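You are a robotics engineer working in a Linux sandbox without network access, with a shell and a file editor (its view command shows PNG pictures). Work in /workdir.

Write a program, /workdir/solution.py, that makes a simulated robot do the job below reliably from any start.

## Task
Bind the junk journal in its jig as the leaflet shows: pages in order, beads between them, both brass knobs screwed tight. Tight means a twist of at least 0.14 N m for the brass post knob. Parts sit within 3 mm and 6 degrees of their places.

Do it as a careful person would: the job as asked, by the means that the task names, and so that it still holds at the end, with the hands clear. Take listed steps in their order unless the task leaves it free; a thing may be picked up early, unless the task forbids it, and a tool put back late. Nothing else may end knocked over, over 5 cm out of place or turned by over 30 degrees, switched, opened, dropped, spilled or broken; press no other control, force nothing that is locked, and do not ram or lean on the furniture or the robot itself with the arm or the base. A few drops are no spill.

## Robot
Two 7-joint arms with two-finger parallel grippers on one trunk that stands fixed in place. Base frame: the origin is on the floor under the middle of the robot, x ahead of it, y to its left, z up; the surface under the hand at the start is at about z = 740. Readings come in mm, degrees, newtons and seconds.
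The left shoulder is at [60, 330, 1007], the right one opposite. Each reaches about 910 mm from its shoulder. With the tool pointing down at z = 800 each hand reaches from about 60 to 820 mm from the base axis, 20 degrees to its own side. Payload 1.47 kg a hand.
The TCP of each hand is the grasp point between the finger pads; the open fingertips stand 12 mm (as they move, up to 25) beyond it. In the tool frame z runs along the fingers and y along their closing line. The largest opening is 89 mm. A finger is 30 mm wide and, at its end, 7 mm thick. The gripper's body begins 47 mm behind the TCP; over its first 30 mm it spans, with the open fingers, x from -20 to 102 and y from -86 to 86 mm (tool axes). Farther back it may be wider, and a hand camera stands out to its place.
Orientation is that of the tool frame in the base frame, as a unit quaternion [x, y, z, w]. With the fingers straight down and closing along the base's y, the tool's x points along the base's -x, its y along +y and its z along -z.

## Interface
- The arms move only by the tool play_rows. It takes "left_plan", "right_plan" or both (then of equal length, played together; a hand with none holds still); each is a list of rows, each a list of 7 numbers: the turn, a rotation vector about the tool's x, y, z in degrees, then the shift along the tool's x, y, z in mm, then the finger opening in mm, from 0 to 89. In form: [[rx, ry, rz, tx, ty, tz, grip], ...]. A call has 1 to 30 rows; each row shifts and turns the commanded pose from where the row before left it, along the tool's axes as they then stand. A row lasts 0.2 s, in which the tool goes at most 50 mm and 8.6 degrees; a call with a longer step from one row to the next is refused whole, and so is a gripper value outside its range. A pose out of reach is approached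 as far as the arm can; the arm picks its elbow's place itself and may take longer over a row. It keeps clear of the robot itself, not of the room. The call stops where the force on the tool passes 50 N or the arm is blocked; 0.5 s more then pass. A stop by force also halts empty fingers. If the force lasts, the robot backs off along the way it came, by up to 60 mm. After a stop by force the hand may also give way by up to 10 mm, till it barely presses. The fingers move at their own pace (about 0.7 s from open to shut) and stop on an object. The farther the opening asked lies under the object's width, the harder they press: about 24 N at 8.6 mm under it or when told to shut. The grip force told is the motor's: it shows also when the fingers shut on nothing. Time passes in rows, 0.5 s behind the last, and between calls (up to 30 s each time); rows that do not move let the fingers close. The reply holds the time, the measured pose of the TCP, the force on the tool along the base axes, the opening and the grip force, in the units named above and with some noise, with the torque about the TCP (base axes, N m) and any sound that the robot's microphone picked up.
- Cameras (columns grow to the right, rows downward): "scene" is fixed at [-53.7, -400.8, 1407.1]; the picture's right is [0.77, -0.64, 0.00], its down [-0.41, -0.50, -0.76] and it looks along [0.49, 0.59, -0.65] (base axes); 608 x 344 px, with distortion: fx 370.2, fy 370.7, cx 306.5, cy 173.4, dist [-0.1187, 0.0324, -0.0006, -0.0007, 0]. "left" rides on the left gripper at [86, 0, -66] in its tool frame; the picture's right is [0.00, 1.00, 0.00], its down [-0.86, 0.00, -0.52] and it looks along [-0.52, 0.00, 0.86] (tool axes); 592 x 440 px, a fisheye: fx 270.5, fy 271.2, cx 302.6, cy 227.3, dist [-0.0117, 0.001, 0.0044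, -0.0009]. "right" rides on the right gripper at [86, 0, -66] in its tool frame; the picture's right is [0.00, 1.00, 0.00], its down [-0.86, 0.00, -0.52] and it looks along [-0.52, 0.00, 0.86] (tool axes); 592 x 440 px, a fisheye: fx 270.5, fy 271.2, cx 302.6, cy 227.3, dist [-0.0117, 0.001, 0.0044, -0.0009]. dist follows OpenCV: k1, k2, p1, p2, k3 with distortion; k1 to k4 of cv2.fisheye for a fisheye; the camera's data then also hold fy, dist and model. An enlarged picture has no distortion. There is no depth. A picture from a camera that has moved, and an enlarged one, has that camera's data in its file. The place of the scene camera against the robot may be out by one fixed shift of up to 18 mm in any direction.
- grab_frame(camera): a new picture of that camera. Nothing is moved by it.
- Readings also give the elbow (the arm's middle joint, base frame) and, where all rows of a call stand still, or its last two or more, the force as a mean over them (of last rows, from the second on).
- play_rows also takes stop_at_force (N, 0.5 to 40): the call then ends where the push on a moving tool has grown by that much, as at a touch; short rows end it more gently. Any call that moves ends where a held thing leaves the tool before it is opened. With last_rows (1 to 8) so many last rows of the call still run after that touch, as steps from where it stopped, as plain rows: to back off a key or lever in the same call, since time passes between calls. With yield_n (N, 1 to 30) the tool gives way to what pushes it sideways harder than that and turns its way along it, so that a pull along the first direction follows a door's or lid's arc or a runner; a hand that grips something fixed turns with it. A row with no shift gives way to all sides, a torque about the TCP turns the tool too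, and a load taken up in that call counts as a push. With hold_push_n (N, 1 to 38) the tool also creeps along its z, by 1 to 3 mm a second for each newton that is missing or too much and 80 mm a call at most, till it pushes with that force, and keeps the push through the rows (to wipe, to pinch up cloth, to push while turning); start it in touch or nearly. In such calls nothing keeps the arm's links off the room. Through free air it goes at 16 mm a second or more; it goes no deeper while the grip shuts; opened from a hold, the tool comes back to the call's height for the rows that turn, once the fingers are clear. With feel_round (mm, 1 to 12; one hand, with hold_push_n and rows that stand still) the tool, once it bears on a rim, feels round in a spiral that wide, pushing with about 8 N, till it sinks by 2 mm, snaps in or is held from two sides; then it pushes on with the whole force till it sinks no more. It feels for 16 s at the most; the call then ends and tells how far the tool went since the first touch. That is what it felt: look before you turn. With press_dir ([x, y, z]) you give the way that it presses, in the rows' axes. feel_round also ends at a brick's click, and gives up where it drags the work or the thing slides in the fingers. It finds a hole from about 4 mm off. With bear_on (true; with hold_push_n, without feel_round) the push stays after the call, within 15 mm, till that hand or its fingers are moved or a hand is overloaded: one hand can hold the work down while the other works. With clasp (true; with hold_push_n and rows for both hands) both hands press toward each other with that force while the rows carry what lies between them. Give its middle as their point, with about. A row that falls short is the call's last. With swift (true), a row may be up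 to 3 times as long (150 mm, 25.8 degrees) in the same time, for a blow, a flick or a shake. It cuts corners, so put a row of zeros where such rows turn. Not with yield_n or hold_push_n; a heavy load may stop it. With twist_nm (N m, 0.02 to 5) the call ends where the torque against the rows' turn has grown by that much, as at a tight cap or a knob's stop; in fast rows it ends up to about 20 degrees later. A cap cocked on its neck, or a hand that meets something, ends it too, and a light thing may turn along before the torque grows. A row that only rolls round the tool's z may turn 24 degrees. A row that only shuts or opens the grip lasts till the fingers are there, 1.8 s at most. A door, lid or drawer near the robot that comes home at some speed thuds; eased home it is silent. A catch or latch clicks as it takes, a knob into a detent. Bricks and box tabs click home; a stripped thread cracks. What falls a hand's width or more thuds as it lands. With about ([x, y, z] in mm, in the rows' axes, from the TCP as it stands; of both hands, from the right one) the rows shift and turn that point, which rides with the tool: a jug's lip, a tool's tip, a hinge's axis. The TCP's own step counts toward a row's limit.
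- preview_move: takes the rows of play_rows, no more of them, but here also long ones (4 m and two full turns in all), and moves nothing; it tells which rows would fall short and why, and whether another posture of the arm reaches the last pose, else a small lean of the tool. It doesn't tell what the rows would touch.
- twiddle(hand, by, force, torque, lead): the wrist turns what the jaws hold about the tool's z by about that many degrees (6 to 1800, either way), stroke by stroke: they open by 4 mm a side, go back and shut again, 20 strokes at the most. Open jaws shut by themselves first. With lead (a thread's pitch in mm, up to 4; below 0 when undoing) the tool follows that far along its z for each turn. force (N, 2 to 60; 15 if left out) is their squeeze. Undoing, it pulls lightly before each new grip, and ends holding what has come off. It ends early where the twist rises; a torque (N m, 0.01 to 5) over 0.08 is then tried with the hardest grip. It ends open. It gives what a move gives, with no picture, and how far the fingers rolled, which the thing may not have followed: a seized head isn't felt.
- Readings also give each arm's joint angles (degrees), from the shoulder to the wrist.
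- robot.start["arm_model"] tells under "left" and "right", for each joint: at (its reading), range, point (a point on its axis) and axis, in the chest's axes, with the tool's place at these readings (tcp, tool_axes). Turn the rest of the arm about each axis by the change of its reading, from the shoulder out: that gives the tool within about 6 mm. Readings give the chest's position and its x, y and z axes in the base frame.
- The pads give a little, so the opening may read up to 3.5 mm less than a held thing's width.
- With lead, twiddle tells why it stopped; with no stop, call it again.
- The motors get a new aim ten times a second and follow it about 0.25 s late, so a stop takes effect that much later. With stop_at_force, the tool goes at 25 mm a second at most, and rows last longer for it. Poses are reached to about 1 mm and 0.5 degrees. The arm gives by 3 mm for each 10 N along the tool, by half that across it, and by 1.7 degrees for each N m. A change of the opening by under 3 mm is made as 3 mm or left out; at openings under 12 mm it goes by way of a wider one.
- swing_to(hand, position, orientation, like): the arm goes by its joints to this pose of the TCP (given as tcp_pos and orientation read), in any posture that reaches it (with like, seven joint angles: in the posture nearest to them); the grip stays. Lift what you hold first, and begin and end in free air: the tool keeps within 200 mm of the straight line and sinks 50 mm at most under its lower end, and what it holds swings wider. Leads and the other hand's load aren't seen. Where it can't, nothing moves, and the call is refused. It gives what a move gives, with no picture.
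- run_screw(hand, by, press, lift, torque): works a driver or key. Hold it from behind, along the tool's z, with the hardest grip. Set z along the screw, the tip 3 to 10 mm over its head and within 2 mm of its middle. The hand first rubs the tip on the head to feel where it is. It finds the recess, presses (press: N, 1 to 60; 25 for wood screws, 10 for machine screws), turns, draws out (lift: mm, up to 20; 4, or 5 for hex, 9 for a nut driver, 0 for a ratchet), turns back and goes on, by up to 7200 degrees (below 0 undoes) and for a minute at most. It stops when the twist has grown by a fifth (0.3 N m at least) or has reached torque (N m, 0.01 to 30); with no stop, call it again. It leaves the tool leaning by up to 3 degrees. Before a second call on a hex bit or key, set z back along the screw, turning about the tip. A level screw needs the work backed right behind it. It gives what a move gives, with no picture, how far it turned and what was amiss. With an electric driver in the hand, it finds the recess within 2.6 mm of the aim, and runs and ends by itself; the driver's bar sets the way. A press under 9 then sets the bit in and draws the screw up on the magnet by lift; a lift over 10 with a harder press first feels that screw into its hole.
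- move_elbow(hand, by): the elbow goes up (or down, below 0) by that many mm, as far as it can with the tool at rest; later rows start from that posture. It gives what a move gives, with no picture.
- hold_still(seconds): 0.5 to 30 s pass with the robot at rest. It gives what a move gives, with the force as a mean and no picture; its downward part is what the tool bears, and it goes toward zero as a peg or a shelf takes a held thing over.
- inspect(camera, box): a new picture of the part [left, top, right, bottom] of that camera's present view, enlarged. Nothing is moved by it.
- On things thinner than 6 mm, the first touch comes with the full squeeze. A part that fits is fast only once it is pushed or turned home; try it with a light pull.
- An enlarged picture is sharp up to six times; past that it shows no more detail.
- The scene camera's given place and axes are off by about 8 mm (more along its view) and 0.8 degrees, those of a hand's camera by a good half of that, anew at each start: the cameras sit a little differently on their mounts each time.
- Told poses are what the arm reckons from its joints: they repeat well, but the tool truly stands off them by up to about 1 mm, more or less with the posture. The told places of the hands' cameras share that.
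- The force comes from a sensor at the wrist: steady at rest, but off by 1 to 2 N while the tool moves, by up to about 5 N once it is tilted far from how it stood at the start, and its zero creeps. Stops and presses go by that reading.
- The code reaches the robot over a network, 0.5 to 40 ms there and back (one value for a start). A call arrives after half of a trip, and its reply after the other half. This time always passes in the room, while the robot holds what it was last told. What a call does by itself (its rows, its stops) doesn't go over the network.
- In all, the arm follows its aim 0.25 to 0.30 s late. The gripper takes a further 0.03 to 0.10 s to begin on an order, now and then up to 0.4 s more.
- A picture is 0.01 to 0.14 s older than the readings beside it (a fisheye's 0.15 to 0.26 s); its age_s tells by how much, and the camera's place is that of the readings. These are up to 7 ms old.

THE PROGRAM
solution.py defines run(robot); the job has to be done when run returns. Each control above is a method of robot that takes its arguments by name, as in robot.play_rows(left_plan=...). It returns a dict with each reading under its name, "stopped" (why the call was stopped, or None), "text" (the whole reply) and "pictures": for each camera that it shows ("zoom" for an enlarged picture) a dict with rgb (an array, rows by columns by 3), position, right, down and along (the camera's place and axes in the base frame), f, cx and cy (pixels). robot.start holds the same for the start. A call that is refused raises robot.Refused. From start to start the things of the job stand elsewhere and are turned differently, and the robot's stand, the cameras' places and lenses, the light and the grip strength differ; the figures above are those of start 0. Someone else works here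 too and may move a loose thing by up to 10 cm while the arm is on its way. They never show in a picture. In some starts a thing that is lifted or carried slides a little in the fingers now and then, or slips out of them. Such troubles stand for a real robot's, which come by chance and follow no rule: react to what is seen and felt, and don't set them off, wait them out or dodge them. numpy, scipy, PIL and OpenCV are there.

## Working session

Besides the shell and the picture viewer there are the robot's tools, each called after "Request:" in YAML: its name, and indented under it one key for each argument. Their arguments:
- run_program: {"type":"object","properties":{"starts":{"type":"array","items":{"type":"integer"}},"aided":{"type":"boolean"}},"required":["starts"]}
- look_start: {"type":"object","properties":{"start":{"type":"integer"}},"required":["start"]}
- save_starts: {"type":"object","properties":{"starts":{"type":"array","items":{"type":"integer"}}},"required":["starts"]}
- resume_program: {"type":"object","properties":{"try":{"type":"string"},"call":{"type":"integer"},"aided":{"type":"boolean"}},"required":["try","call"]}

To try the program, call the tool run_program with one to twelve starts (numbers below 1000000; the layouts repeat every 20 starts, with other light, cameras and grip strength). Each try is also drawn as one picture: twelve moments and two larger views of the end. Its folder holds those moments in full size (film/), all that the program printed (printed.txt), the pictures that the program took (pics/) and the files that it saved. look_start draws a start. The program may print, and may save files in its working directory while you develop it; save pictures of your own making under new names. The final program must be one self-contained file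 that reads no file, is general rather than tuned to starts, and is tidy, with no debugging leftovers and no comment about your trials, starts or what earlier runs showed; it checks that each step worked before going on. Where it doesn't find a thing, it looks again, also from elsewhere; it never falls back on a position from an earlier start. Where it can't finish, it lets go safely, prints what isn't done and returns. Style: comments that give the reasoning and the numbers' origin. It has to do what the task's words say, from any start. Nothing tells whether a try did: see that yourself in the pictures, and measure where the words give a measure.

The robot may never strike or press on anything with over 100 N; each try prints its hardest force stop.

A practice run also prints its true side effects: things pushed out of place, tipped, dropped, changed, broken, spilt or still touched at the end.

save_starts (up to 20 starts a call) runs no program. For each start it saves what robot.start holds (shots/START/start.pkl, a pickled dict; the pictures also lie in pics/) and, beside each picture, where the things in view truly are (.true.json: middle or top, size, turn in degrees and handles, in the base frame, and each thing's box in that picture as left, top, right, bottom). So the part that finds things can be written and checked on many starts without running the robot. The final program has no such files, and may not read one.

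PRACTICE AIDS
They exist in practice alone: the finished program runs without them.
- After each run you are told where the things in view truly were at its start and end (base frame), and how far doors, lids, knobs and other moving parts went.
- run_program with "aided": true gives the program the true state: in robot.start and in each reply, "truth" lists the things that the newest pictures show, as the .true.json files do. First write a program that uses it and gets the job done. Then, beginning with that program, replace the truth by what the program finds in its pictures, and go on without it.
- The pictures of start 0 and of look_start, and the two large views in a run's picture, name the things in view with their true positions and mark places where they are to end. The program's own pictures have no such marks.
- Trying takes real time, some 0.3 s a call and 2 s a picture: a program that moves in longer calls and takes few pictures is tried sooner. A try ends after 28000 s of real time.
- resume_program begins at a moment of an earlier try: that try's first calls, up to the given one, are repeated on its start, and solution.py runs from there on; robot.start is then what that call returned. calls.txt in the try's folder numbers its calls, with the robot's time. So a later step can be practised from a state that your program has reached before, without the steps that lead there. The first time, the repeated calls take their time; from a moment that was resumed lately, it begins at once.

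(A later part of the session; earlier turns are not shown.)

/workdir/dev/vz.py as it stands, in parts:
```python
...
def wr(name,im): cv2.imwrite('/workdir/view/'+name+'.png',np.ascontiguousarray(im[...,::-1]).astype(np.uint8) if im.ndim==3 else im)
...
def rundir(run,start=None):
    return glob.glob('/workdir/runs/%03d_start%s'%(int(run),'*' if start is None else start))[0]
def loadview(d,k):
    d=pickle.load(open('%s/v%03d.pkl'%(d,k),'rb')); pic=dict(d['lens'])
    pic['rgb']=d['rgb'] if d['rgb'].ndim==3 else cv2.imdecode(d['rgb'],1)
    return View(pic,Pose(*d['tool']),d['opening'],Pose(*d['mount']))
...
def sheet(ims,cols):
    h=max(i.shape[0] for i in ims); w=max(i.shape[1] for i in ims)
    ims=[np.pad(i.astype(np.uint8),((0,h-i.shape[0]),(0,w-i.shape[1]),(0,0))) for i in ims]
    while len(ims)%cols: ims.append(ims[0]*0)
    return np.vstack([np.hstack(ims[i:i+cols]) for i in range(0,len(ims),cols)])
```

```bash
cd /workdir/dev; cat > t.py <<'EOF'
from vz import *
ims=[]
def add(st,k,crop=None):
    v=loadview(rundir(52,st),k); im=v.rgb
    if im.shape[1]>im.shape[0]+50: im=im[:,76:-76]
    im=cv2.resize(im,(350,350),interpolation=cv2.INTER_AREA).astype(np.uint8); cv2.putText(im,'%d/%d'%(st,k),(4,14),0,.5,(255,0,0),1); ims.append(im)
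for st,k in ((4,173),(4,180),(19,833),(19,841),(10,249),(10,251),(12,789),(0,905)): add(st,k)
wr('a',sheet(ims,4))
EOF
python3 t.py; cd ../runs; grep -E "^(79[0-4]|98[5-8]) " 052_start12/poses.txt | cut -c1-70,110-170; grep -E "^(90[6-9]|85[3-6]) " 052_start0/poses.txt | cut -c1-70,110-170;  grep -E "^(17[4-8]) " 052_start4/poses.txt | cut -c1-70,110-170; grep -B3 -A1 "fingers met" 052_start19/log.txt | cut -c1-150
```

```text
790 play_rows left 1346.2 [344.9 131.4 856.2] -172.9 27.2 [-4.4, -17.0-0.5, -0.2] [0.05, -0.01, 0.03]
791 move_elbow left 1347.4 [344.8 131.9 856.1] -172.9 27.2 [16.2, -14. -0.5, 0.3] [0.05, -0.07, 0.01]
792 play_rows left 1350.1 [344.6 132.  802. ] -172.9 27.2 [14.9, -4.8,0.4, -0.1] [0.04, -0.06, 0.01]
793 play_rows left 1351.3 [344.8 132.4 796.1] -172.9 27.2 [14.8, -4.0,0.6, 0.0] [0.06, -0.04, 0.02]
794 play_rows left 1353.4 [345.1 131.9 778.8] -172.4 27.2 [14.4, 0.0, 0.5, -0.1] [0.04, -0.07, 0.02]
985 play_rows left 1688.3 [345.  132.3 856.1] 7.6 27.2 [34.3, -13.3, 0.2, 0.2] [-0.01, -0.08, 0.01]
986 play_rows left 1691.2 [345.2 132.1 800.4] 7.7 27.2 [34.1, -4.2, 0..4, -0.2] [0.02, -0.11, 0.01]
987 play_rows left 1692.4 [344.9 132.2 795.5] 7.7 27.2 [34.1, -3.3, 0..6, 0.4] [0.05, -0.07, 0.02]
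988 play_rows left 1694.5 [344.2 132.6 779. ] 7.7 27.2 [34.0, -0.1, 0..2, 0.8] [0.0, -0.08, 0.02]
853 play_rows left 1442.1 [306.  194.8 770.9] 89.0 27.2 [13.1, -10.1, .5, 1.0] [0.08, 0.1, -0.02]
854 play_rows left 1443.3 [306.  194.9 771. ] 89.0 17.6 [13.1, -10.1, .9, 0.4] [0.15, 0.06, -0.01]
855 play_rows left 1445.5 [308.9 138.8 863.8] 95.2 24.8 [21.9, -28.0, -0.5, 0.9] [0.1, -0.05, -0.02]
856 play_rows left 1446.7 [308.5 139.1 863.9] 95.0 10.0 [22.0, -28.1, 0.8, 0.4] [0.13, 0.07, -0.03]
906 play_rows left 1538.4 [339.9 130.7 856.2] 87.6 26.8 [32.2, -14.0, 7, 1.2] [0.13, 0.03, -0.01]
907 play_rows left 1541.2 [339.  131.3 802. ] 87.6 26.8 [31.9, -5.3, 3, 0.6] [0.17, 0.06, -0.01]
908 play_rows left 1542.3 [339.8 130.8 797.2] 87.1 26.8 [31.9, -4.2, 3, 1.0] [0.16, 0.1, -0.01]
909 play_rows left 1544.6 [339.7 130.  779.1] 87.1 26.8 [31.8, -0.6, 33, 0.7] [0.2, 0.02, 0.0]
174 play_rows left 302.0 [529.2 203.1 803.4] -87.6 31.7 [22.8, 17.2, -, -0.4] [-0.09, 0.08, 0.01]
175 play_rows left 304.2 [528.8 202.  782. ] -87.6 31.7 [22.5, 20.0, -, -0.2] [-0.07, 0.03, 0.01]
176 play_rows left 306.4 [529.2 201.8 774.3] -87.6 31.7 [22.4, 21.0, -, 0.1] [-0.05, 0.02, 0.0]
177 play_rows left 308.1 [529.7 201.4 774.7] -87.6 24.0 [22.7, 21.1, -1, 1.9] [0.02, -0.09, 0.0]
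178 play_rows left 312.3 [526.1  29.8 860. ] -90.0 24.0 [35.5, 22.7, -, -0.2] [-0.08, 0.01, 0.0]
#99   measure bead [0.71 0.18 0.49 0.   0.   0.  ] [1.   0.97 0.92 0.89]
#99   grasp -10.00 0.07
#103   measure bead [-0.01 -0.48 -0.38  0.    0.    0.  ] [1.   0.98 0.77 1.  ]
#105 MISS bead 2 under the cream page the fingers met something beside the bead
#110   measure bead [-1.54 -1.   -1.18  0.    0.    0.  ] [0.57 0.33 0.2  0.22]
--
#124   measure bead [0.81 0.71 0.46 0.   0.   0.  ] [1.   1.   0.92 0.84]
#124   grasp -10.00 0.07
#128   measure bead [ 0.06 -0.13 -0.22  0.    0.    0.  ] [1.   0.98 0.88 1.  ]
#130 MISS bead 2 under the cream page the fingers met something beside the bead
#135   measure bead [-0.78 -0.06 -4.21  0.    0.    0.  ] [0.65 0.3  0.44 0.11]
```

View /workdir/view/a.png

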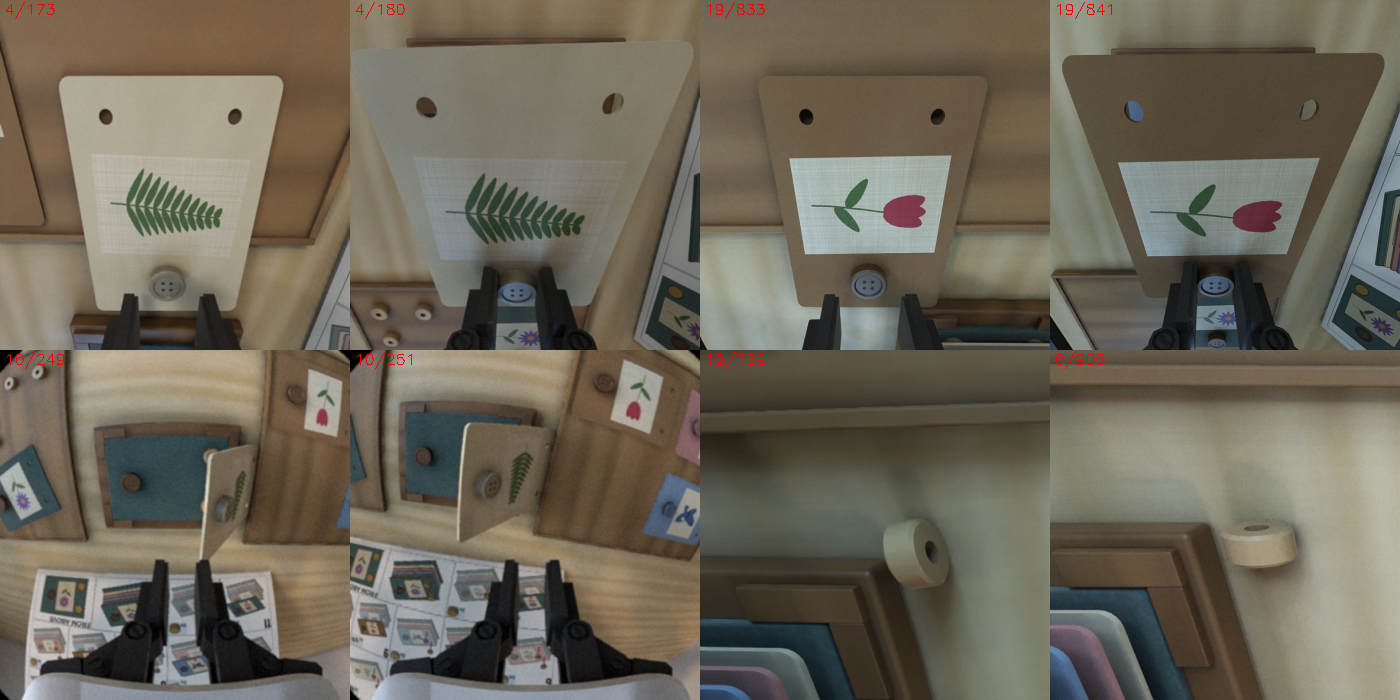

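```bash
cd /workdir/dev; ls; wc -l src/*; cat build.sh rep.sh; cat src/00_head.py
```

```text
base.py
build.sh
bundle.py
cam.py
debug_tail.py
geo.py
geo2.py
mk.sh
mount0.pkl
plot.py
rep.sh
sheet.py
src
t.py
t_askew.py
t_find.py
t_lump.py
vz.py
x_a.py
x_id.py
  117 src/00_head.py
  359 src/10_vision.py
  180 src/20_find.py
  252 src/30_hand.py
  155 src/40_measure.py
  638 src/50_job.py
 1701 total
#!/bin/bash
cd /workdir/dev; cat src/*.py > ../solution.py; [ "$1" = final ] || cat debug_tail.py $1 >> ../solution.py; python3 -m py_compile ../solution.py && rm -rf ../__pycache__
#!/bin/bash
# short report of a run's tries
for d in $(ls -d /workdir/runs/$(printf %03d $1)_* | sort -t t -k3 -n); do echo "== $(basename $d): $(grep -c DONE $d/log.txt) done, catches $(grep -c 'lower.*True' $d/log.txt); $(tail -1 $d/printed.txt)"; grep -E "MISS|AGAIN|STOP|SOUND|SHORT" $d/log.txt | cut -c1-190 | head -${2:-8}; done
"""Binds the junk journal in its jig, as the leaflet shows."""

import math
from contextlib import suppress
from dataclasses import dataclass
from functools import partial

import cv2
import numpy as np
from scipy.optimize import least_squares
from scipy.spatial.transform import Rotation

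# --------------------------------------------------------------------------------------
# The kit. Lengths are in mm, measured on calibrated close-ups and by touch.
#
# A leaf (page or cover) has its origin on its top face, midway between its two holes. Its x
# runs along the spine, its y from the button toward the spine. The jig has the frame of the
# back cover in it. A bead or knob has its origin in the middle of its top.
# --------------------------------------------------------------------------------------


@dataclass(frozen=True)
class Leaf:
    name: str
    corners: tuple          # (low x, low y), (high x, high y)
    height: float           # of the board itself
    radius: float           # of its button, by which it is carried
    button_height: float
    scrap_turn: float       # degrees by which its white scrap is glued on askew
    colour: tuple           # this and the next two: RGB in daylight, for finding it
    button_colour: tuple
    motif: tuple            # blots on the scrap: (x, y, half length, half width, colour)


@dataclass(frozen=True)
class Puck:
    name: str
    radius: float
    height: float


PAGE_CORNERS = ((-49.5, -119.0), (49.5, 15.0))
COVER_CORNERS = ((-52.5, -122.0), (52.5, 18.0))
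TRAY_BROWN, SCRAP_WHITE, TEAL = (132, 104, 76), (200, 203, 200), (62, 98, 112)
FOLIAGE = (-11, -43, 7, 14, (125, 150, 120))

CREAM = Leaf("cream page", PAGE_CORNERS, 2.0, 12.0, 9.0, -2.0, (196, 198, 180), (150, 152, 140),
             ((-10, -42, 14, 17, (120, 145, 118)), (12, -47, 19, 9, (115, 140, 112))))
PINK = Leaf("pink page", PAGE_CORNERS, 2.0, 12.0, 9.0, -1.0, (190, 142, 154), (125, 92, 104),
            ((15, -47, 14, 14, (185, 115, 105)), FOLIAGE))
BLUE = Leaf("blue page", PAGE_CORNERS, 2.0, 12.0, 9.0, 0.0, (108, 145, 190), (72, 98, 130),
            ((9, -45, 9, 22, (70, 105, 160)), (-5, -45, 9, 15, (70, 105, 160))))
BROWN = Leaf("brown page", PAGE_CORNERS, 2.0, 12.0, 9.0, 1.0, (130, 104, 76), (88, 69, 57),
             ((19, -46, 12, 10, (152, 58, 84)), FOLIAGE))
FRONT = Leaf("front cover", COVER_CORNERS, 3.0, 14.0, 11.0, 2.0, TEAL, (92, 70, 58),
             ((15, -46, 14, 14, (135, 115, 175)), FOLIAGE))
BACK = Leaf("back cover", COVER_CORNERS, 3.0, 12.0, 9.0, 0.0, TEAL, (92, 70, 58), ())
BEAD = Puck("bead", 9.5, 9.0)
KNOB = Puck("knob", 11.0, 13.0)

# The leaflet's steps 3, 5, 7, 9 and 11. Two beads go on before each; the knobs are step 12.
LEAVES = (CREAM, PINK, BLUE, BROWN, FRONT)

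POST_X = (-30.0, 30.0)
POST_RADIUS, POST_HEIGHT, POST_DOME = 2.5, 64.5, 1.0
HOLE_RADIUS = 3.2
BUTTON_Y = -92.0
DOT_OFFSET, DOT_RADIUS, DOT_DEPTH = 2.5, 1.0, 1.2
SCRAP_Y, SCRAP_HALF = -45.0, np.array([40.0, 28.0])
BEAD_BORE, BEAD_WALL, BEAD_BEVEL = 3.235, 9.45, 1.02     # mean radii: the bead is faceted
KNOB_WALL, KNOB_BEVEL = 10.97, 1.02
KNOB_PITCH = 0.8
KNOB_SINK = 3.6             # a knob slides this far onto its post before the thread begins
JIG_BLOCK = 28.0            # length of the corner blocks along the back cover's rim
JIG_MARGIN = 14.0           # the jig's base stands out this far round the back cover
BACK_BEVEL = 0.8
TABLE_Z = 740.0             # given with the robot; what matters is felt again by touch
TRAY_Z, BACK_Z = TABLE_Z + 6.0, TABLE_Z + 18.0

# --------------------------------------------------------------------------------------
# The robot
# --------------------------------------------------------------------------------------

FINGERS_DOWN = np.diag([-1.0, 1.0, -1.0])
FINGER_WIDTH = 30.0
# A finger's thickness against the distance back from its tip, with 2 mm to spare.
FINGER_PROFILE = ((0.0, 10.0, 12.0, 30.0, 45.0), (9.0, 9.0, 14.0, 18.0, 45.0))
FISHEYE_CIRCLE = 290.0      # radius of the lit part of a hand camera's picture, in pixels
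FAINT_EDGE = 2.0            # grey levels a pixel: about twice what the grain alone gives
# Pointing down, a hand gets about 715 mm from its shoulder's axis; keep off full stretch.
REACH = 695.0
TIP_GAP = 0.8               # fingertips stay this far over the surface that a part lies on
FINGER_PLAY = 8.0           # the fingers open this much wider than a part: neighbours lie close
SQUEEZE = 9.0               # an order this far under a part's width gives the full grip
CARRY_GAP = 22.0            # a load passes this far over the trays, whose parts are 14 high
POST_GAP = 12.0             # whatever travels over the jig stays this far over the posts
# At this yaw the camera is right over a held leaf's holes.
LEAF_YAW = 270.0
# At about this yaw the fingers' linkage passes beside the other post on a bead's way down.
BEAD_YAW = 20.0
SWING_Z = BACK_Z + POST_HEIGHT + 85.0       # the TCP may sink 50 mm in a swing by the joints


def finger_reach(opening):
    """How far the fingertips stand beyond the TCP, as felt on the table at these openings."""
    return float(np.interp(opening, (0, 14, 19, 28, 35, 45, 60, 89),
                           (24.3, 25.4, 25.5, 25.2, 24.7, 24.0, 21.3, 12.3)))


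class Miss(Exception):
    """One attempt at a step went wrong; the step can be tried again."""


class GiveUp(Exception):
    """The job cannot be finished."""
```

```bash
cd /workdir/dev; cat src/10_vision.py src/20_find.py
```

```text
# --------------------------------------------------------------------------------------
# Geometry
# --------------------------------------------------------------------------------------

def spin(degrees):
    """The matrix of a turn about z."""
    return turn([0.0, 0.0, degrees])


def turn(vector):
    """The matrix of a rotation vector in degrees."""
    return Rotation.from_rotvec(np.radians(vector)).as_matrix()


def wrap(degrees):
    return (degrees + 180.0) % 360.0 - 180.0


def unit(v):
    return v / (np.linalg.norm(v, axis=-1, keepdims=True) + 1e-12)


class Pose:
    """A place `p` and axes `R` (columns). Called with local points, it gives outer ones."""

    def __init__(self, p, R=None):
        self.p = np.array(p, float)
        self.R = np.eye(3) if R is None else np.array(R, float)

    def __call__(self, points):
        return np.asarray(points, float) @ self.R.T + self.p

    def __matmul__(self, other):
        return Pose(self(other.p), self.R @ other.R)

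    def inverse(self):
        return Pose(-self.R.T @ self.p, self.R.T)

    def moved(self, step):
        """Shifted by step[:3] and turned about its own origin by step[3:] (outer axes)."""
        return Pose(self.p + step[:3], turn(step[3:6]) @ self.R)

    def step_to(self, other):
        return np.r_[other.p - self.p,
                     Rotation.from_matrix(other.R @ self.R.T).as_rotvec(degrees=True)]

    @property
    def yaw(self):
        return math.degrees(math.atan2(-self.R[0, 1], self.R[1, 1]))

    @property
    def tilt(self):
        return math.degrees(math.acos(min(1.0, abs(self.R[2, 2]))))


# --------------------------------------------------------------------------------------
# Pictures
# --------------------------------------------------------------------------------------

class View:
    """A hand camera's picture (fisheye or enlarged) with the hand's state at that moment."""

    def __init__(self, picture, tool, opening, mount):
        self.rgb = picture["rgb"].astype(np.float32)
        self.lens = {k: v for k, v in picture.items() if k != "rgb"}
        self.tool, self.opening = tool, opening
        self.camera = tool @ mount
        self.smooth = cv2.GaussianBlur(self.rgb, (0, 0), 0.9)

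    def project(self, points):
        lens = self.lens
        x, y, z = np.moveaxis(self.camera.inverse()(points), -1, 0)
        if lens.get("model") == "fisheye":
            r = np.hypot(x, y) + 1e-9
            a = np.arctan2(r, z)
            scale = a * np.polyval([*lens["dist"][::-1], 1.0], a * a) / r
        else:
            scale = 1.0 / np.maximum(z, 1e-3)
        return np.stack([lens["cx"] + lens["f"] * x * scale,
                         lens["cy"] + lens.get("fy", lens["f"]) * y * scale], -1)

    def scale(self, point):
        """Pixels per mm at a point."""
        across = self.project(np.array([point, point + self.camera.R[:, 0]]))
        return float(np.linalg.norm(across[1] - across[0]))

    def shows(self, points, margin=3.0):
        """Which points lie in the picture and are not behind the hand's own fingers or body."""
        uv = self.project(points)
        rows, cols = self.rgb.shape[:2]
        seen = (uv > margin).all(-1) & (uv < [cols - 1 - margin, rows - 1 - margin]).all(-1)
        if self.lens.get("model") == "fisheye":
            centre = [self.lens["cx"], self.lens["cy"]]
            seen &= np.linalg.norm(uv - centre, axis=-1) < FISHEYE_CIRCLE - margin
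        to_tool = self.tool.inverse()
        eye = to_tool(self.camera.p)
        sight = to_tool(points) - eye
        half, tip = self.opening / 2, finger_reach(self.opening)
        for x in (16.0, 5.0, -5.0, -16.0):
            part = (x - eye[0]) / np.minimum(sight[..., 0], -1e-6)
            y = np.abs(eye[1] + part * sight[..., 1])
            back = tip - (eye[2] + part * sight[..., 2])
            thick = np.interp(back, *FINGER_PROFILE)
            finger = (back > -1.0) & (y > half - 1.0) & (y < half + thick)
            seen &= ~((part < 1.0) & (finger | (back > 45.0) & (y < 75.0)))
        return seen

    @staticmethod
    def sample(image, uv):
        uv = uv.astype(np.float32)
        return cv2.remap(image, uv[..., 0], uv[..., 1], cv2.INTER_LINEAR,
                         borderMode=cv2.BORDER_REPLICATE)

    def colour(self, points):
        """The median colour at those of the points that show, or None."""
        points = points[self.shows(points)]
        if len(points) < 3:
            return None
        return np.median(self.sample(self.smooth, self.project(points)[None])[0], axis=0)


# --------------------------------------------------------------------------------------
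# Edge models. An outline is a function of the eye's place in the thing's own frame. It
# returns groups of edge points, each with the edge's direction there.
# --------------------------------------------------------------------------------------

def ring(centre, radius, count):
    a = (np.arange(count) + 0.5) * 2 * np.pi / count
    out = np.stack([np.cos(a), np.sin(a), 0 * a], 1)
    return np.array(centre, float) + radius * out, np.cross([0, 0, 1.0], out)


def stretch(a, b, count):
    a, b = np.array(a, float), np.array(b, float)
    return np.linspace(a, b, count), np.tile(unit(b - a), (count, 1))


def brink(edge, eye, hollow=False):
    """The part of a face's counterclockwise rim whose wall the eye cannot see. Only there is
    the rim a single clean edge; elsewhere the wall's foot runs close beside it."""
    points, along = edge
    outward = np.cross(along, [0, 0, 1.0]) * (-1 if hollow else 1)
    hidden = (outward * unit(eye - points)).sum(1) < 0.03
    return points[hidden], along[hidden]


def join(edges):
    return tuple(np.concatenate(part) for part in zip(*edges))


def sides(low, high, z, inset, count):
    """The four sides of a rectangle, counterclockwise, without their ends."""
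    (x0, y0), (x1, y1) = low, high
    return [stretch([x0 + inset, y0, z], [x1 - inset, y0, z], count),
            stretch([x1, y0 + inset, z], [x1, y1 - inset, z], count),
            stretch([x1 - inset, y1, z], [x0 + inset, y1, z], count),
            stretch([x0, y1 - inset, z], [x0, y0 + inset, z], count)]


def flanks(foot, radius, low, high, eye, count):
    """The two lines along which the eye's sight grazes an upright cylinder."""
    toward = (eye - foot)[:2]
    aside = math.acos(min(1.0, radius / np.linalg.norm(toward)))
    edges = []
    for a in math.atan2(toward[1], toward[0]) + np.array([-aside, aside]):
        at = foot + radius * np.array([math.cos(a), math.sin(a), 0.0])
        edges.append(stretch(at + [0, 0, low], at + [0, 0, high], count))
    return join(edges)


def post_outline(eye, bare, top=(0.0, 0.0, 0.0)):
    """A post, from its top: the flanks over `bare` mm, and the flat dome, which is a ball
    once heights are stretched."""
    top = np.array(top, float)
    centre, stretched = top - [0, 0, POST_DOME], np.array([1.0, 1.0, POST_RADIUS / POST_DOME])
    sight = unit((eye - centre) * stretched)
    side = unit(np.cross(sight, [0, 0, 1.0]))
    up = np.cross(side, sight)
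    a = np.linspace(0.05, np.pi - 0.05, 24)[:, None]
    dome = (centre + POST_RADIUS * (np.cos(a) * side + np.sin(a) * up) / stretched,
            unit((np.cos(a) * up - np.sin(a) * side) / stretched))
    return [flanks(top, POST_RADIUS, -bare, -POST_DOME, eye, 16), dome]


def posts_outline(eye, bare):
    """Both posts, in the jig's frame."""
    return [group for x in POST_X for group in post_outline(eye, bare, (x, 0.0, POST_HEIGHT))]


def button_dots(leaf):
    return [ring([x, BUTTON_Y + y, leaf.button_height - DOT_DEPTH], DOT_RADIUS, 8)
            for x in (-DOT_OFFSET, DOT_OFFSET) for y in (-DOT_OFFSET, DOT_OFFSET)]


def jig_outline(eye):
    """The empty jig: the back cover's rim between the corner blocks, its button, the posts."""
    rim = sides(*BACK.corners, -BACK_BEVEL, JIG_BLOCK, 24)
    return [join([brink(side, eye) for side in rim]), join(button_dots(BACK)),
            *posts_outline(eye, POST_HEIGHT - 20.0)]


def leaf_outline(leaf, eye):
    """A page or cover: its rim, its white scrap, its two holes and its button's dots."""
    rim = [brink(side, eye) for side in sides(*leaf.corners, 0.0, 8.0, 22)]
    scrap = Pose([0.0, SCRAP_Y, 0.0], spin(leaf.scrap_turn))
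    points, along = join(sides(-SCRAP_HALF, SCRAP_HALF, 0.0, 2.0, 18))
    holes = [brink(ring([x, 0, 0], HOLE_RADIUS, 32), eye, hollow=True) for x in POST_X]
    return [join(rim), (scrap(points), along @ scrap.R.T), join(holes), join(button_dots(leaf))]


def facing(edge, eye, least):
    """The part of a counterclockwise ring that turns toward the eye by more than `least`."""
    points, along = edge
    near = (np.cross(along, [0, 0, 1.0])[:, :2] * unit((eye - points)[:, :2])).sum(1) > least
    return points[near], along[near]


def bead_outline(eye):
    """A bead, from the middle of its top: the bore's rim, the two rims of the upper bevel and
    the wall's foot. On the far side the bevel's rims run together, so they are left out."""
    return [ring([0, 0, 0], BEAD_BORE, 40),
            facing(ring([0, 0, -BEAD_BEVEL], BEAD_WALL, 64), eye, -0.5),
            facing(ring([0, 0, 0], BEAD_WALL - BEAD_BEVEL, 40), eye, -0.5),
            facing(ring([0, 0, BEAD_BEVEL - BEAD.height], BEAD_WALL, 48), eye, 0.2)]


def knob_outline(eye):
    """A knob, from the middle of its top: the two rims of its bevel."""
    return [ring([0, 0, 0], KNOB_WALL - KNOB_BEVEL, 64),
            facing(ring([0, 0, -KNOB_BEVEL], KNOB_WALL, 64), eye, -0.3)]


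def askew_outline(puck, eye):
    """A bead or knob from any side, about its middle: its flanks, the rims of its two faces and
    its bore, which a knob has only below."""
    half, bevel = math.copysign(puck.height / 2, eye[2]), math.copysign(BEAD_BEVEL, eye[2])
    edges = [flanks(np.zeros(3), puck.radius, bevel - half, half - bevel, eye, 8),
             ring([0, 0, half - bevel / 2], puck.radius - BEAD_BEVEL / 2, 40),
             facing(ring([0, 0, bevel - half], puck.radius, 40), eye, 0.1)]
    if abs(unit(eye)[2]) > 0.25 and (puck is BEAD or eye[2] < 0.0):
        edges.append(ring([0, 0, half], BEAD_BORE, 24))
    return edges


# --------------------------------------------------------------------------------------
# Fitting edge models to pictures
# --------------------------------------------------------------------------------------

def visible_edges(view, outline, pose):
    """The outline's points that show: (local points, pixels, pixel normals, group numbers)."""
    groups = outline(pose.inverse()(view.camera.p))
    points, along = join(groups)
    group = np.concatenate([np.full(len(g[0]), i) for i, g in enumerate(groups)])
    keep = view.shows(pose(points))
    points, along, group = points[keep], along[keep], group[keep]
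    uv = view.project(pose(points))
    tangent = unit(view.project(pose(points + 0.1 * along)) - uv)
    return points, uv, tangent[:, ::-1] * [1, -1], group


def nearest_steps(view, uv, normal, reach):
    """Across each expected edge, the strongest colour step within `reach` pixels, nearer
    ones preferred: (its offset in pixels, its steepness in grey levels a pixel)."""
    s = np.arange(-math.ceil(2 * reach) - 2, math.ceil(2 * reach) + 3) * 0.5
    line = uv[:, None] + s[:, None] * normal[:, None]
    tangent = (normal[:, ::-1] * [1, -1])[:, None]
    profile = sum(view.sample(view.smooth, line + k * tangent) for k in (-1, 0, 1)) / 3
    steep = np.linalg.norm(profile[:, 2:] - profile[:, :-2], axis=2)
    left, mid, right = steep[:, :-2], steep[:, 1:-1], steep[:, 2:]
    s = s[2:-2]
    merit = np.where((mid >= left) & (mid > right), mid, 0.0) * np.exp(-(s / reach) ** 2)
    at = np.arange(len(uv)), merit.argmax(1)
    bend = np.minimum(left[at] - 2 * mid[at] + right[at], -1e-6)
    offset = s[at[1]] + 0.5 * np.clip(0.5 * (left[at] - right[at]) / bend, -1, 1)
    return offset, np.where(merit[at] > 0, mid[at], 0.0)


def trace(view, outline, pose, reach_mm):
    """Finds the outline's edges near where the pose puts them. Returns a function that gives
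    their weighted misfit in mm for another pose."""
    points, uv, normal, _ = visible_edges(view, outline, pose)
    if not len(points):
        return lambda other: np.zeros(0)
    scale = view.scale(pose(points.mean(0)))
    offset, steep = nearest_steps(view, uv, normal, max(1.5, reach_mm * scale))
    found = uv + offset[:, None] * normal
    weight = steep ** 2 / (steep ** 2 + FAINT_EDGE ** 2) / scale
    return lambda other: weight * ((view.project(other(points)) - found) * normal).sum(1)


def support(view, outline, pose):
    """For each group of the outline, the share of its points in view that lie on an edge."""
    points, uv, normal, group = visible_edges(view, outline, pose)
    count = len(outline(pose.inverse()(view.camera.p)))
    if not len(points):
        return np.zeros(count)
    near = max(1.0, 0.25 * view.scale(pose(points.mean(0))))
    offset, steep = nearest_steps(view, uv, normal, 2.5 * near)
    good = (np.abs(offset) < near) & (steep > FAINT_EDGE)
    return np.bincount(group, good, count) / np.maximum(np.bincount(group, None, count), 6)


def solve(misfit, spread, reach_mm):
    """The step of least robust misfit. `spread` is how far each unknown may be expected to
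    stray (0 holds it); misfit(step) returns the edges' misfit and the unknowns' strayings."""
    spread = np.array(spread, float)
    free = spread > 0
    soft = max(0.12, 0.25 * reach_mm)

    def residuals(x):
        step = np.zeros(len(spread))
        step[free] = x
        edges, stray = misfit(step)
        robust = np.sign(edges) * np.sqrt(np.log1p((edges / soft) ** 2))
        return np.concatenate([robust, stray[free] / spread[free]])

    step = np.zeros(len(spread))
    step[free] = least_squares(residuals, step[free], max_nfev=15).x
    return step


def fit(views, outline, start, spread, reaches=(1.5, 0.8, 0.4)):
    """Draws a pose onto the edges in the views, with an ever shorter reach (mm)."""
    total = np.zeros(6)
    for reach in reaches:
        traces = [trace(view, outline, start.moved(total), reach) for view in views]

        def misfit(step):
            pose = start.moved(total + step)
            return np.concatenate([t(pose) for t in traces]), total + step

        total = total + solve(misfit, spread, reach)
    return start.moved(total)


def search(view, outline, poses, span, pitch):
    """Of the given poses, each also shifted level on a grid of +-span mm, the one whose outline
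    lies best on edges of the right direction. This gives `fit` a start that it can trust."""
    grid = np.arange(-span, span + 1e-6, pitch)
    shifts = np.stack(np.meshgrid(grid, grid, [0.0]), -1).reshape(-1, 3)
    blur = max(1.0, 0.5 * pitch * view.scale(poses[0].p))
    image = cv2.GaussianBlur(view.rgb, (0, 0), blur)
    slopes = [cv2.Sobel(image, cv2.CV_32F, *d, scale=blur / 8) for d in ((1, 0), (0, 1))]
    best, best_merit = poses[0], -np.inf
    for pose in poses:
        points, _, normal, _ = visible_edges(view, outline, pose)
        if len(points) < 12:
            continue
        uv = view.project(pose(points) + shifts[:, None])
        du, dv = (view.sample(slope, uv) for slope in slopes)
        nu, nv = normal.astype(np.float32).T[..., None]
        across = np.linalg.norm(du * nu + dv * nv, axis=2)
        lengthwise = np.linalg.norm(du * nv - dv * nu, axis=2)
        merit = ((across - lengthwise) / (across + lengthwise + 3 * FAINT_EDGE)).mean(1)
        if merit.max() > best_merit:
            best_merit, best = merit.max(), Pose(pose.p + shifts[merit.argmax()], pose.R)
    return best


# --------------------------------------------------------------------------------------
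# Finding things in wide pictures, by matching painted likenesses on a plan of the table
# --------------------------------------------------------------------------------------

def plan(view, centre, half, z, pitch):
    """The picture laid flat on the level z: (image, where it is valid, its points). Columns
    run along the base's x and rows along its y."""
    x, y = (c + np.arange(-h, h + 1e-6, pitch) for c, h in zip(centre, half))
    points = np.stack(np.meshgrid(x, y, [z]), -1)[:, :, 0]
    return view.sample(view.rgb, view.project(points)), view.shows(points), points


def hues(rgb):
    """Brightness and two colour ratios as logarithms, so that a colour cast or a shadow only
    adds a constant. Brightness varies most with the light and so counts least."""
    r, g, b = np.moveaxis(np.log(np.asarray(rgb, np.float32) + 8.0), -1, 0)
    return np.stack([0.17 * (r + g + b), r - g, b - g], -1)


def leaf_likeness(leaf, pitch):
    """A leaf with a strip of tray round it, in hues; its middle is the leaf's middle."""
    (x0, y0), (x1, y1) = leaf.corners
    margin = JIG_MARGIN if leaf is BACK else 7.0
    nx, ny = (2 * int((size / 2 + margin) / pitch) + 1 for size in (x1 - x0, y1 - y0))
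    x, y = np.meshgrid(*((np.arange(4 * n) - (4 * n - 1) / 2) * pitch / 4 for n in (nx, ny)))
    y = y + (y0 + y1) / 2
    image = np.full(x.shape + (3,), TRAY_BROWN, np.float32)
    image[(abs(x) < x1) & (y > y0) & (y < y1)] = leaf.colour
    if leaf.motif:
        image[(abs(x) < SCRAP_HALF[0]) & (abs(y - SCRAP_Y) < SCRAP_HALF[1])] = SCRAP_WHITE
    for cx, cy, rx, ry, colour in leaf.motif:
        image[np.hypot((x - cx) / rx, (y - cy) / ry) < 1] = colour
    image[np.hypot(x, y - BUTTON_Y) < leaf.radius + 1] = leaf.button_colour
    return hues(cv2.resize(image, (nx, ny), interpolation=cv2.INTER_AREA))


def find_leaves(view, leaves, centre, half, z):
    """The best match of each leaf, lying any way round on the level z: {leaf: (score, pose)}."""
    pitch = 3.0
    image, valid, points = plan(view, centre, half, z, pitch / 2)
    image = hues(cv2.GaussianBlur(image, (0, 0), 0.8))
    image[~valid] = hues(TRAY_BROWN)
    likeness = {leaf: leaf_likeness(leaf, pitch) for leaf in leaves}
    best = {leaf: (-1.0, None) for leaf in leaves}
    for angle in np.arange(-90.0, 90.0, 6.0):
        R = spin(angle)[:2, :2]
        reach = np.abs(R.T) @ half
        nx, ny = (2 * reach / pitch).astype(int) + 1
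        corner = np.array(centre[:2]) - R @ reach
        to_plan = np.c_[2 * R, (corner - points[0, 0, :2]) / (pitch / 2)]
        turned = cv2.warpAffine(image, to_plan, (nx, ny), borderValue=hues(TRAY_BROWN).tolist(),
                                flags=cv2.INTER_LINEAR | cv2.WARP_INVERSE_MAP)
        # A little fixed grain keeps blank areas from matching everything perfectly.
        turned += np.random.default_rng(0).normal(0, 0.01, turned.shape).astype(np.float32)
        for leaf, template in likeness.items():
            rows, cols = template.shape[:2]
            u, v = np.meshgrid(np.arange(nx - cols + 1), np.arange(ny - rows + 1))
            middles = corner + pitch * np.stack([u + cols // 2, v + rows // 2], -1) @ R.T
            for flip in (0, 180):
                score = cv2.matchTemplate(turned, template[::-1, ::-1] if flip else template,
                                          cv2.TM_CCOEFF_NORMED)
                at = np.unravel_index(score.argmax(), score.shape)
                if score[at] > best[leaf][0]:
                    middle = Pose([*middles[at], z], spin(angle + flip))
                    best[leaf] = float(score[at]), middle @ Pose(-middle_of(leaf))
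    return best


def match_leaning(view, leaf, near):
    """The best match of a leaf that may lean any way, within about 100 mm and 30 degrees of turn
    of the pose `near`: (score, pose). The best few of many scattered poses are refined."""
    pitch, middle = 7.0, near @ Pose(middle_of(leaf))
    likeness = leaf_likeness(leaf, pitch)[1:-1, 1:-1]
    rows, cols = likeness.shape[:2]
    v, u = np.mgrid[:rows, :cols].reshape(2, -1)
    points = pitch * np.stack([u - cols // 2, v - rows // 2, 0 * u], -1)
    image = hues(cv2.GaussianBlur(view.rgb, (0, 0), 0.4 * pitch * view.scale(middle.p)))

    def pattern(samples):
        return unit((samples - samples.mean(1, keepdims=True)).reshape(len(samples), -1))

    def misfits(steps):
        turned = points @ (turn(steps[:, 3:]) @ middle.R).transpose(0, 2, 1)
        seen = view.sample(image, view.project(middle.p + steps[:, None, :3] + turned))
        return pattern(seen) - pattern(likeness.reshape(1, -1, 3))

    def refined(step):
        return least_squares(lambda x: misfits(x[None])[0], step, max_nfev=30,
                             jac=lambda x: (misfits(x + np.eye(6)) - misfits(x - np.eye(6))).T / 2)

    steps = np.random.default_rng(0).normal(0.0, (45, 60, 20, 35, 20, 15), (20000, 6))
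    best = min(map(refined, steps[np.linalg.norm(misfits(steps), axis=1).argsort()[:16]]),
               key=lambda result: result.cost)
    return 1.0 - best.cost, middle.moved(best.x) @ Pose(-middle_of(leaf))


def middle_of(part):
    """The middle of a part's top face, in its own frame."""
    return np.append(np.mean(part.corners, axis=0), 0.0) if isinstance(part, Leaf) else np.zeros(3)


def peaks(score, points, least, apart):
    """The places of a score map's maxima over `least`, best first."""
    top = (score >= cv2.dilate(score, np.ones((apart, apart), np.uint8))) & (score > least)
    return sorted(zip(score[top].tolist(), points[top]), key=lambda peak: -peak[0])


def find_pucks(view, puck, centre, half, z):
    """Likely beads or knobs with their tops on the level z: [(score, place)], best first."""
    image, valid, points = plan(view, centre, half, z, 1.0)
    if not valid.any():
        return []
    image = hues(cv2.GaussianBlur(image, (0, 0), 0.7))
    r = np.hypot(*np.mgrid[-16:17, -16:17])

    def mean(layer, inner, outer):
        zone = ((r >= inner) & (r < outer)).astype(np.float32)
        return cv2.filter2D(layer, -1, zone / zone.sum())

    def band(layer, inner, outer):
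        middle = mean(layer, inner, outer)
        return middle, np.sqrt(np.maximum(mean(layer * layer, inner, outer) - middle ** 2, 0))

    light, red, blue = np.moveaxis(image, -1, 0)
    if puck is BEAD:
        # An even, pale ring of bare wood with a dark bore, lighter than what is round it.
        face, uneven = band(light, 4.5, 8.0)
        score = np.minimum(face - mean(light, 0.0, 2.5), 2.5 * (face - mean(light, 10.5, 14.0)))
        wooden = (mean(blue, 4.5, 8.0) < 0.1) & (mean(red, 4.5, 8.0) > -0.1)
        score = np.where(wooden, score - uneven, 0.0)
    else:
        # Brass, dull or shining, has far less blue than the wood, and about as much red.
        face, uneven = band(-blue, 0.0, 9.0)
        wood = np.maximum(mean(-blue, 13.0, 16.0), np.percentile(-blue[valid], 35))
        redness = np.abs(mean(red, 0.0, 9.0) - np.median(red[valid]))
        score = face - wood - 0.5 * uneven - np.maximum(redness - 0.15, 0.0)
    score = score * cv2.erode(valid.astype(np.uint8), np.ones((15, 15), np.uint8))
    return peaks(score.astype(np.float32), points, 0.08, 17)


def find_lumps(view, centre, half, z):
    """Likely beads however they lie: pale wood with an edge on all sides, 5 to 13 mm from its
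    middle. Returns [(score, place)], best first."""
    image, valid, points = plan(view, centre, half, z, 1.0)
    if not valid.any():
        return []
    image = hues(cv2.GaussianBlur(image, (0, 0), 1.0))
    dx, dy = (cv2.Sobel(image, cv2.CV_32F, *d, scale=1 / 8) for d in ((1, 0), (0, 1)))
    y, x = np.mgrid[-13:14, -13:14]
    edges = []
    for c, s, _ in ring([0, 0, 0], 1.0, 12)[0].tolist():
        steep = np.linalg.norm(dx * c + dy * s, axis=2) - np.linalg.norm(dx * s - dy * c, axis=2)
        sector = (abs(x * c + y * s - 9.0) < 4.0) & (abs(x * s - y * c) < 2.0)
        edges.append(cv2.dilate(steep, sector.astype(np.uint8)))
    # From 0 for steps as faint as the wood's grain to 1 for twenty times that.
    score = np.log(np.clip(np.array(edges) / 0.002, 1.0, 20.0)).mean(0) / math.log(20.0)
    tint = cv2.blur(image, (9, 9)) - np.median(image[valid], axis=0)
    wooden = (tint[..., 0] > -0.08) & (np.linalg.norm(tint[..., 1:], axis=2) < 0.22)
    wooden &= cv2.erode(valid.astype(np.uint8), np.ones((25, 25), np.uint8)) > 0
    return peaks(cv2.GaussianBlur(score * wooden, (0, 0), 2.0).astype(np.float32), points, 0.55, 19)


def clutter(view, centre, half, z):
    """Where the colour steps, on a plan of the level z with 2 mm a pixel: (map, its points).
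    Wood grain and soft shadows stay under the threshold; what does not show counts as taken."""
    image, valid, points = plan(view, centre, half, z, 2.0)
    image = hues(cv2.GaussianBlur(image, (0, 0), 0.8))
    step = cv2.morphologyEx(image, cv2.MORPH_GRADIENT, np.ones((3, 3), np.uint8))
    return (np.linalg.norm(step, axis=2) > 0.1) | ~valid, points


def off_ground(view, puck, pose):
    """As `clutter`, round a bead or knob, but all that lies beyond a step counts as taken: the
    tray is a wall to one that lies on the table."""
    taken, points = clutter(view, pose.p, (44.0, 44.0), pose.p[2] - puck.height / 2)
    _, patches = cv2.connectedComponents((~taken).astype(np.uint8), connectivity=4)
    near = np.linalg.norm((points - pose.p)[..., :2], axis=-1) < puck.radius + 11.0
    return patches != np.bincount(patches[near & ~taken], minlength=1).argmax(), points
```

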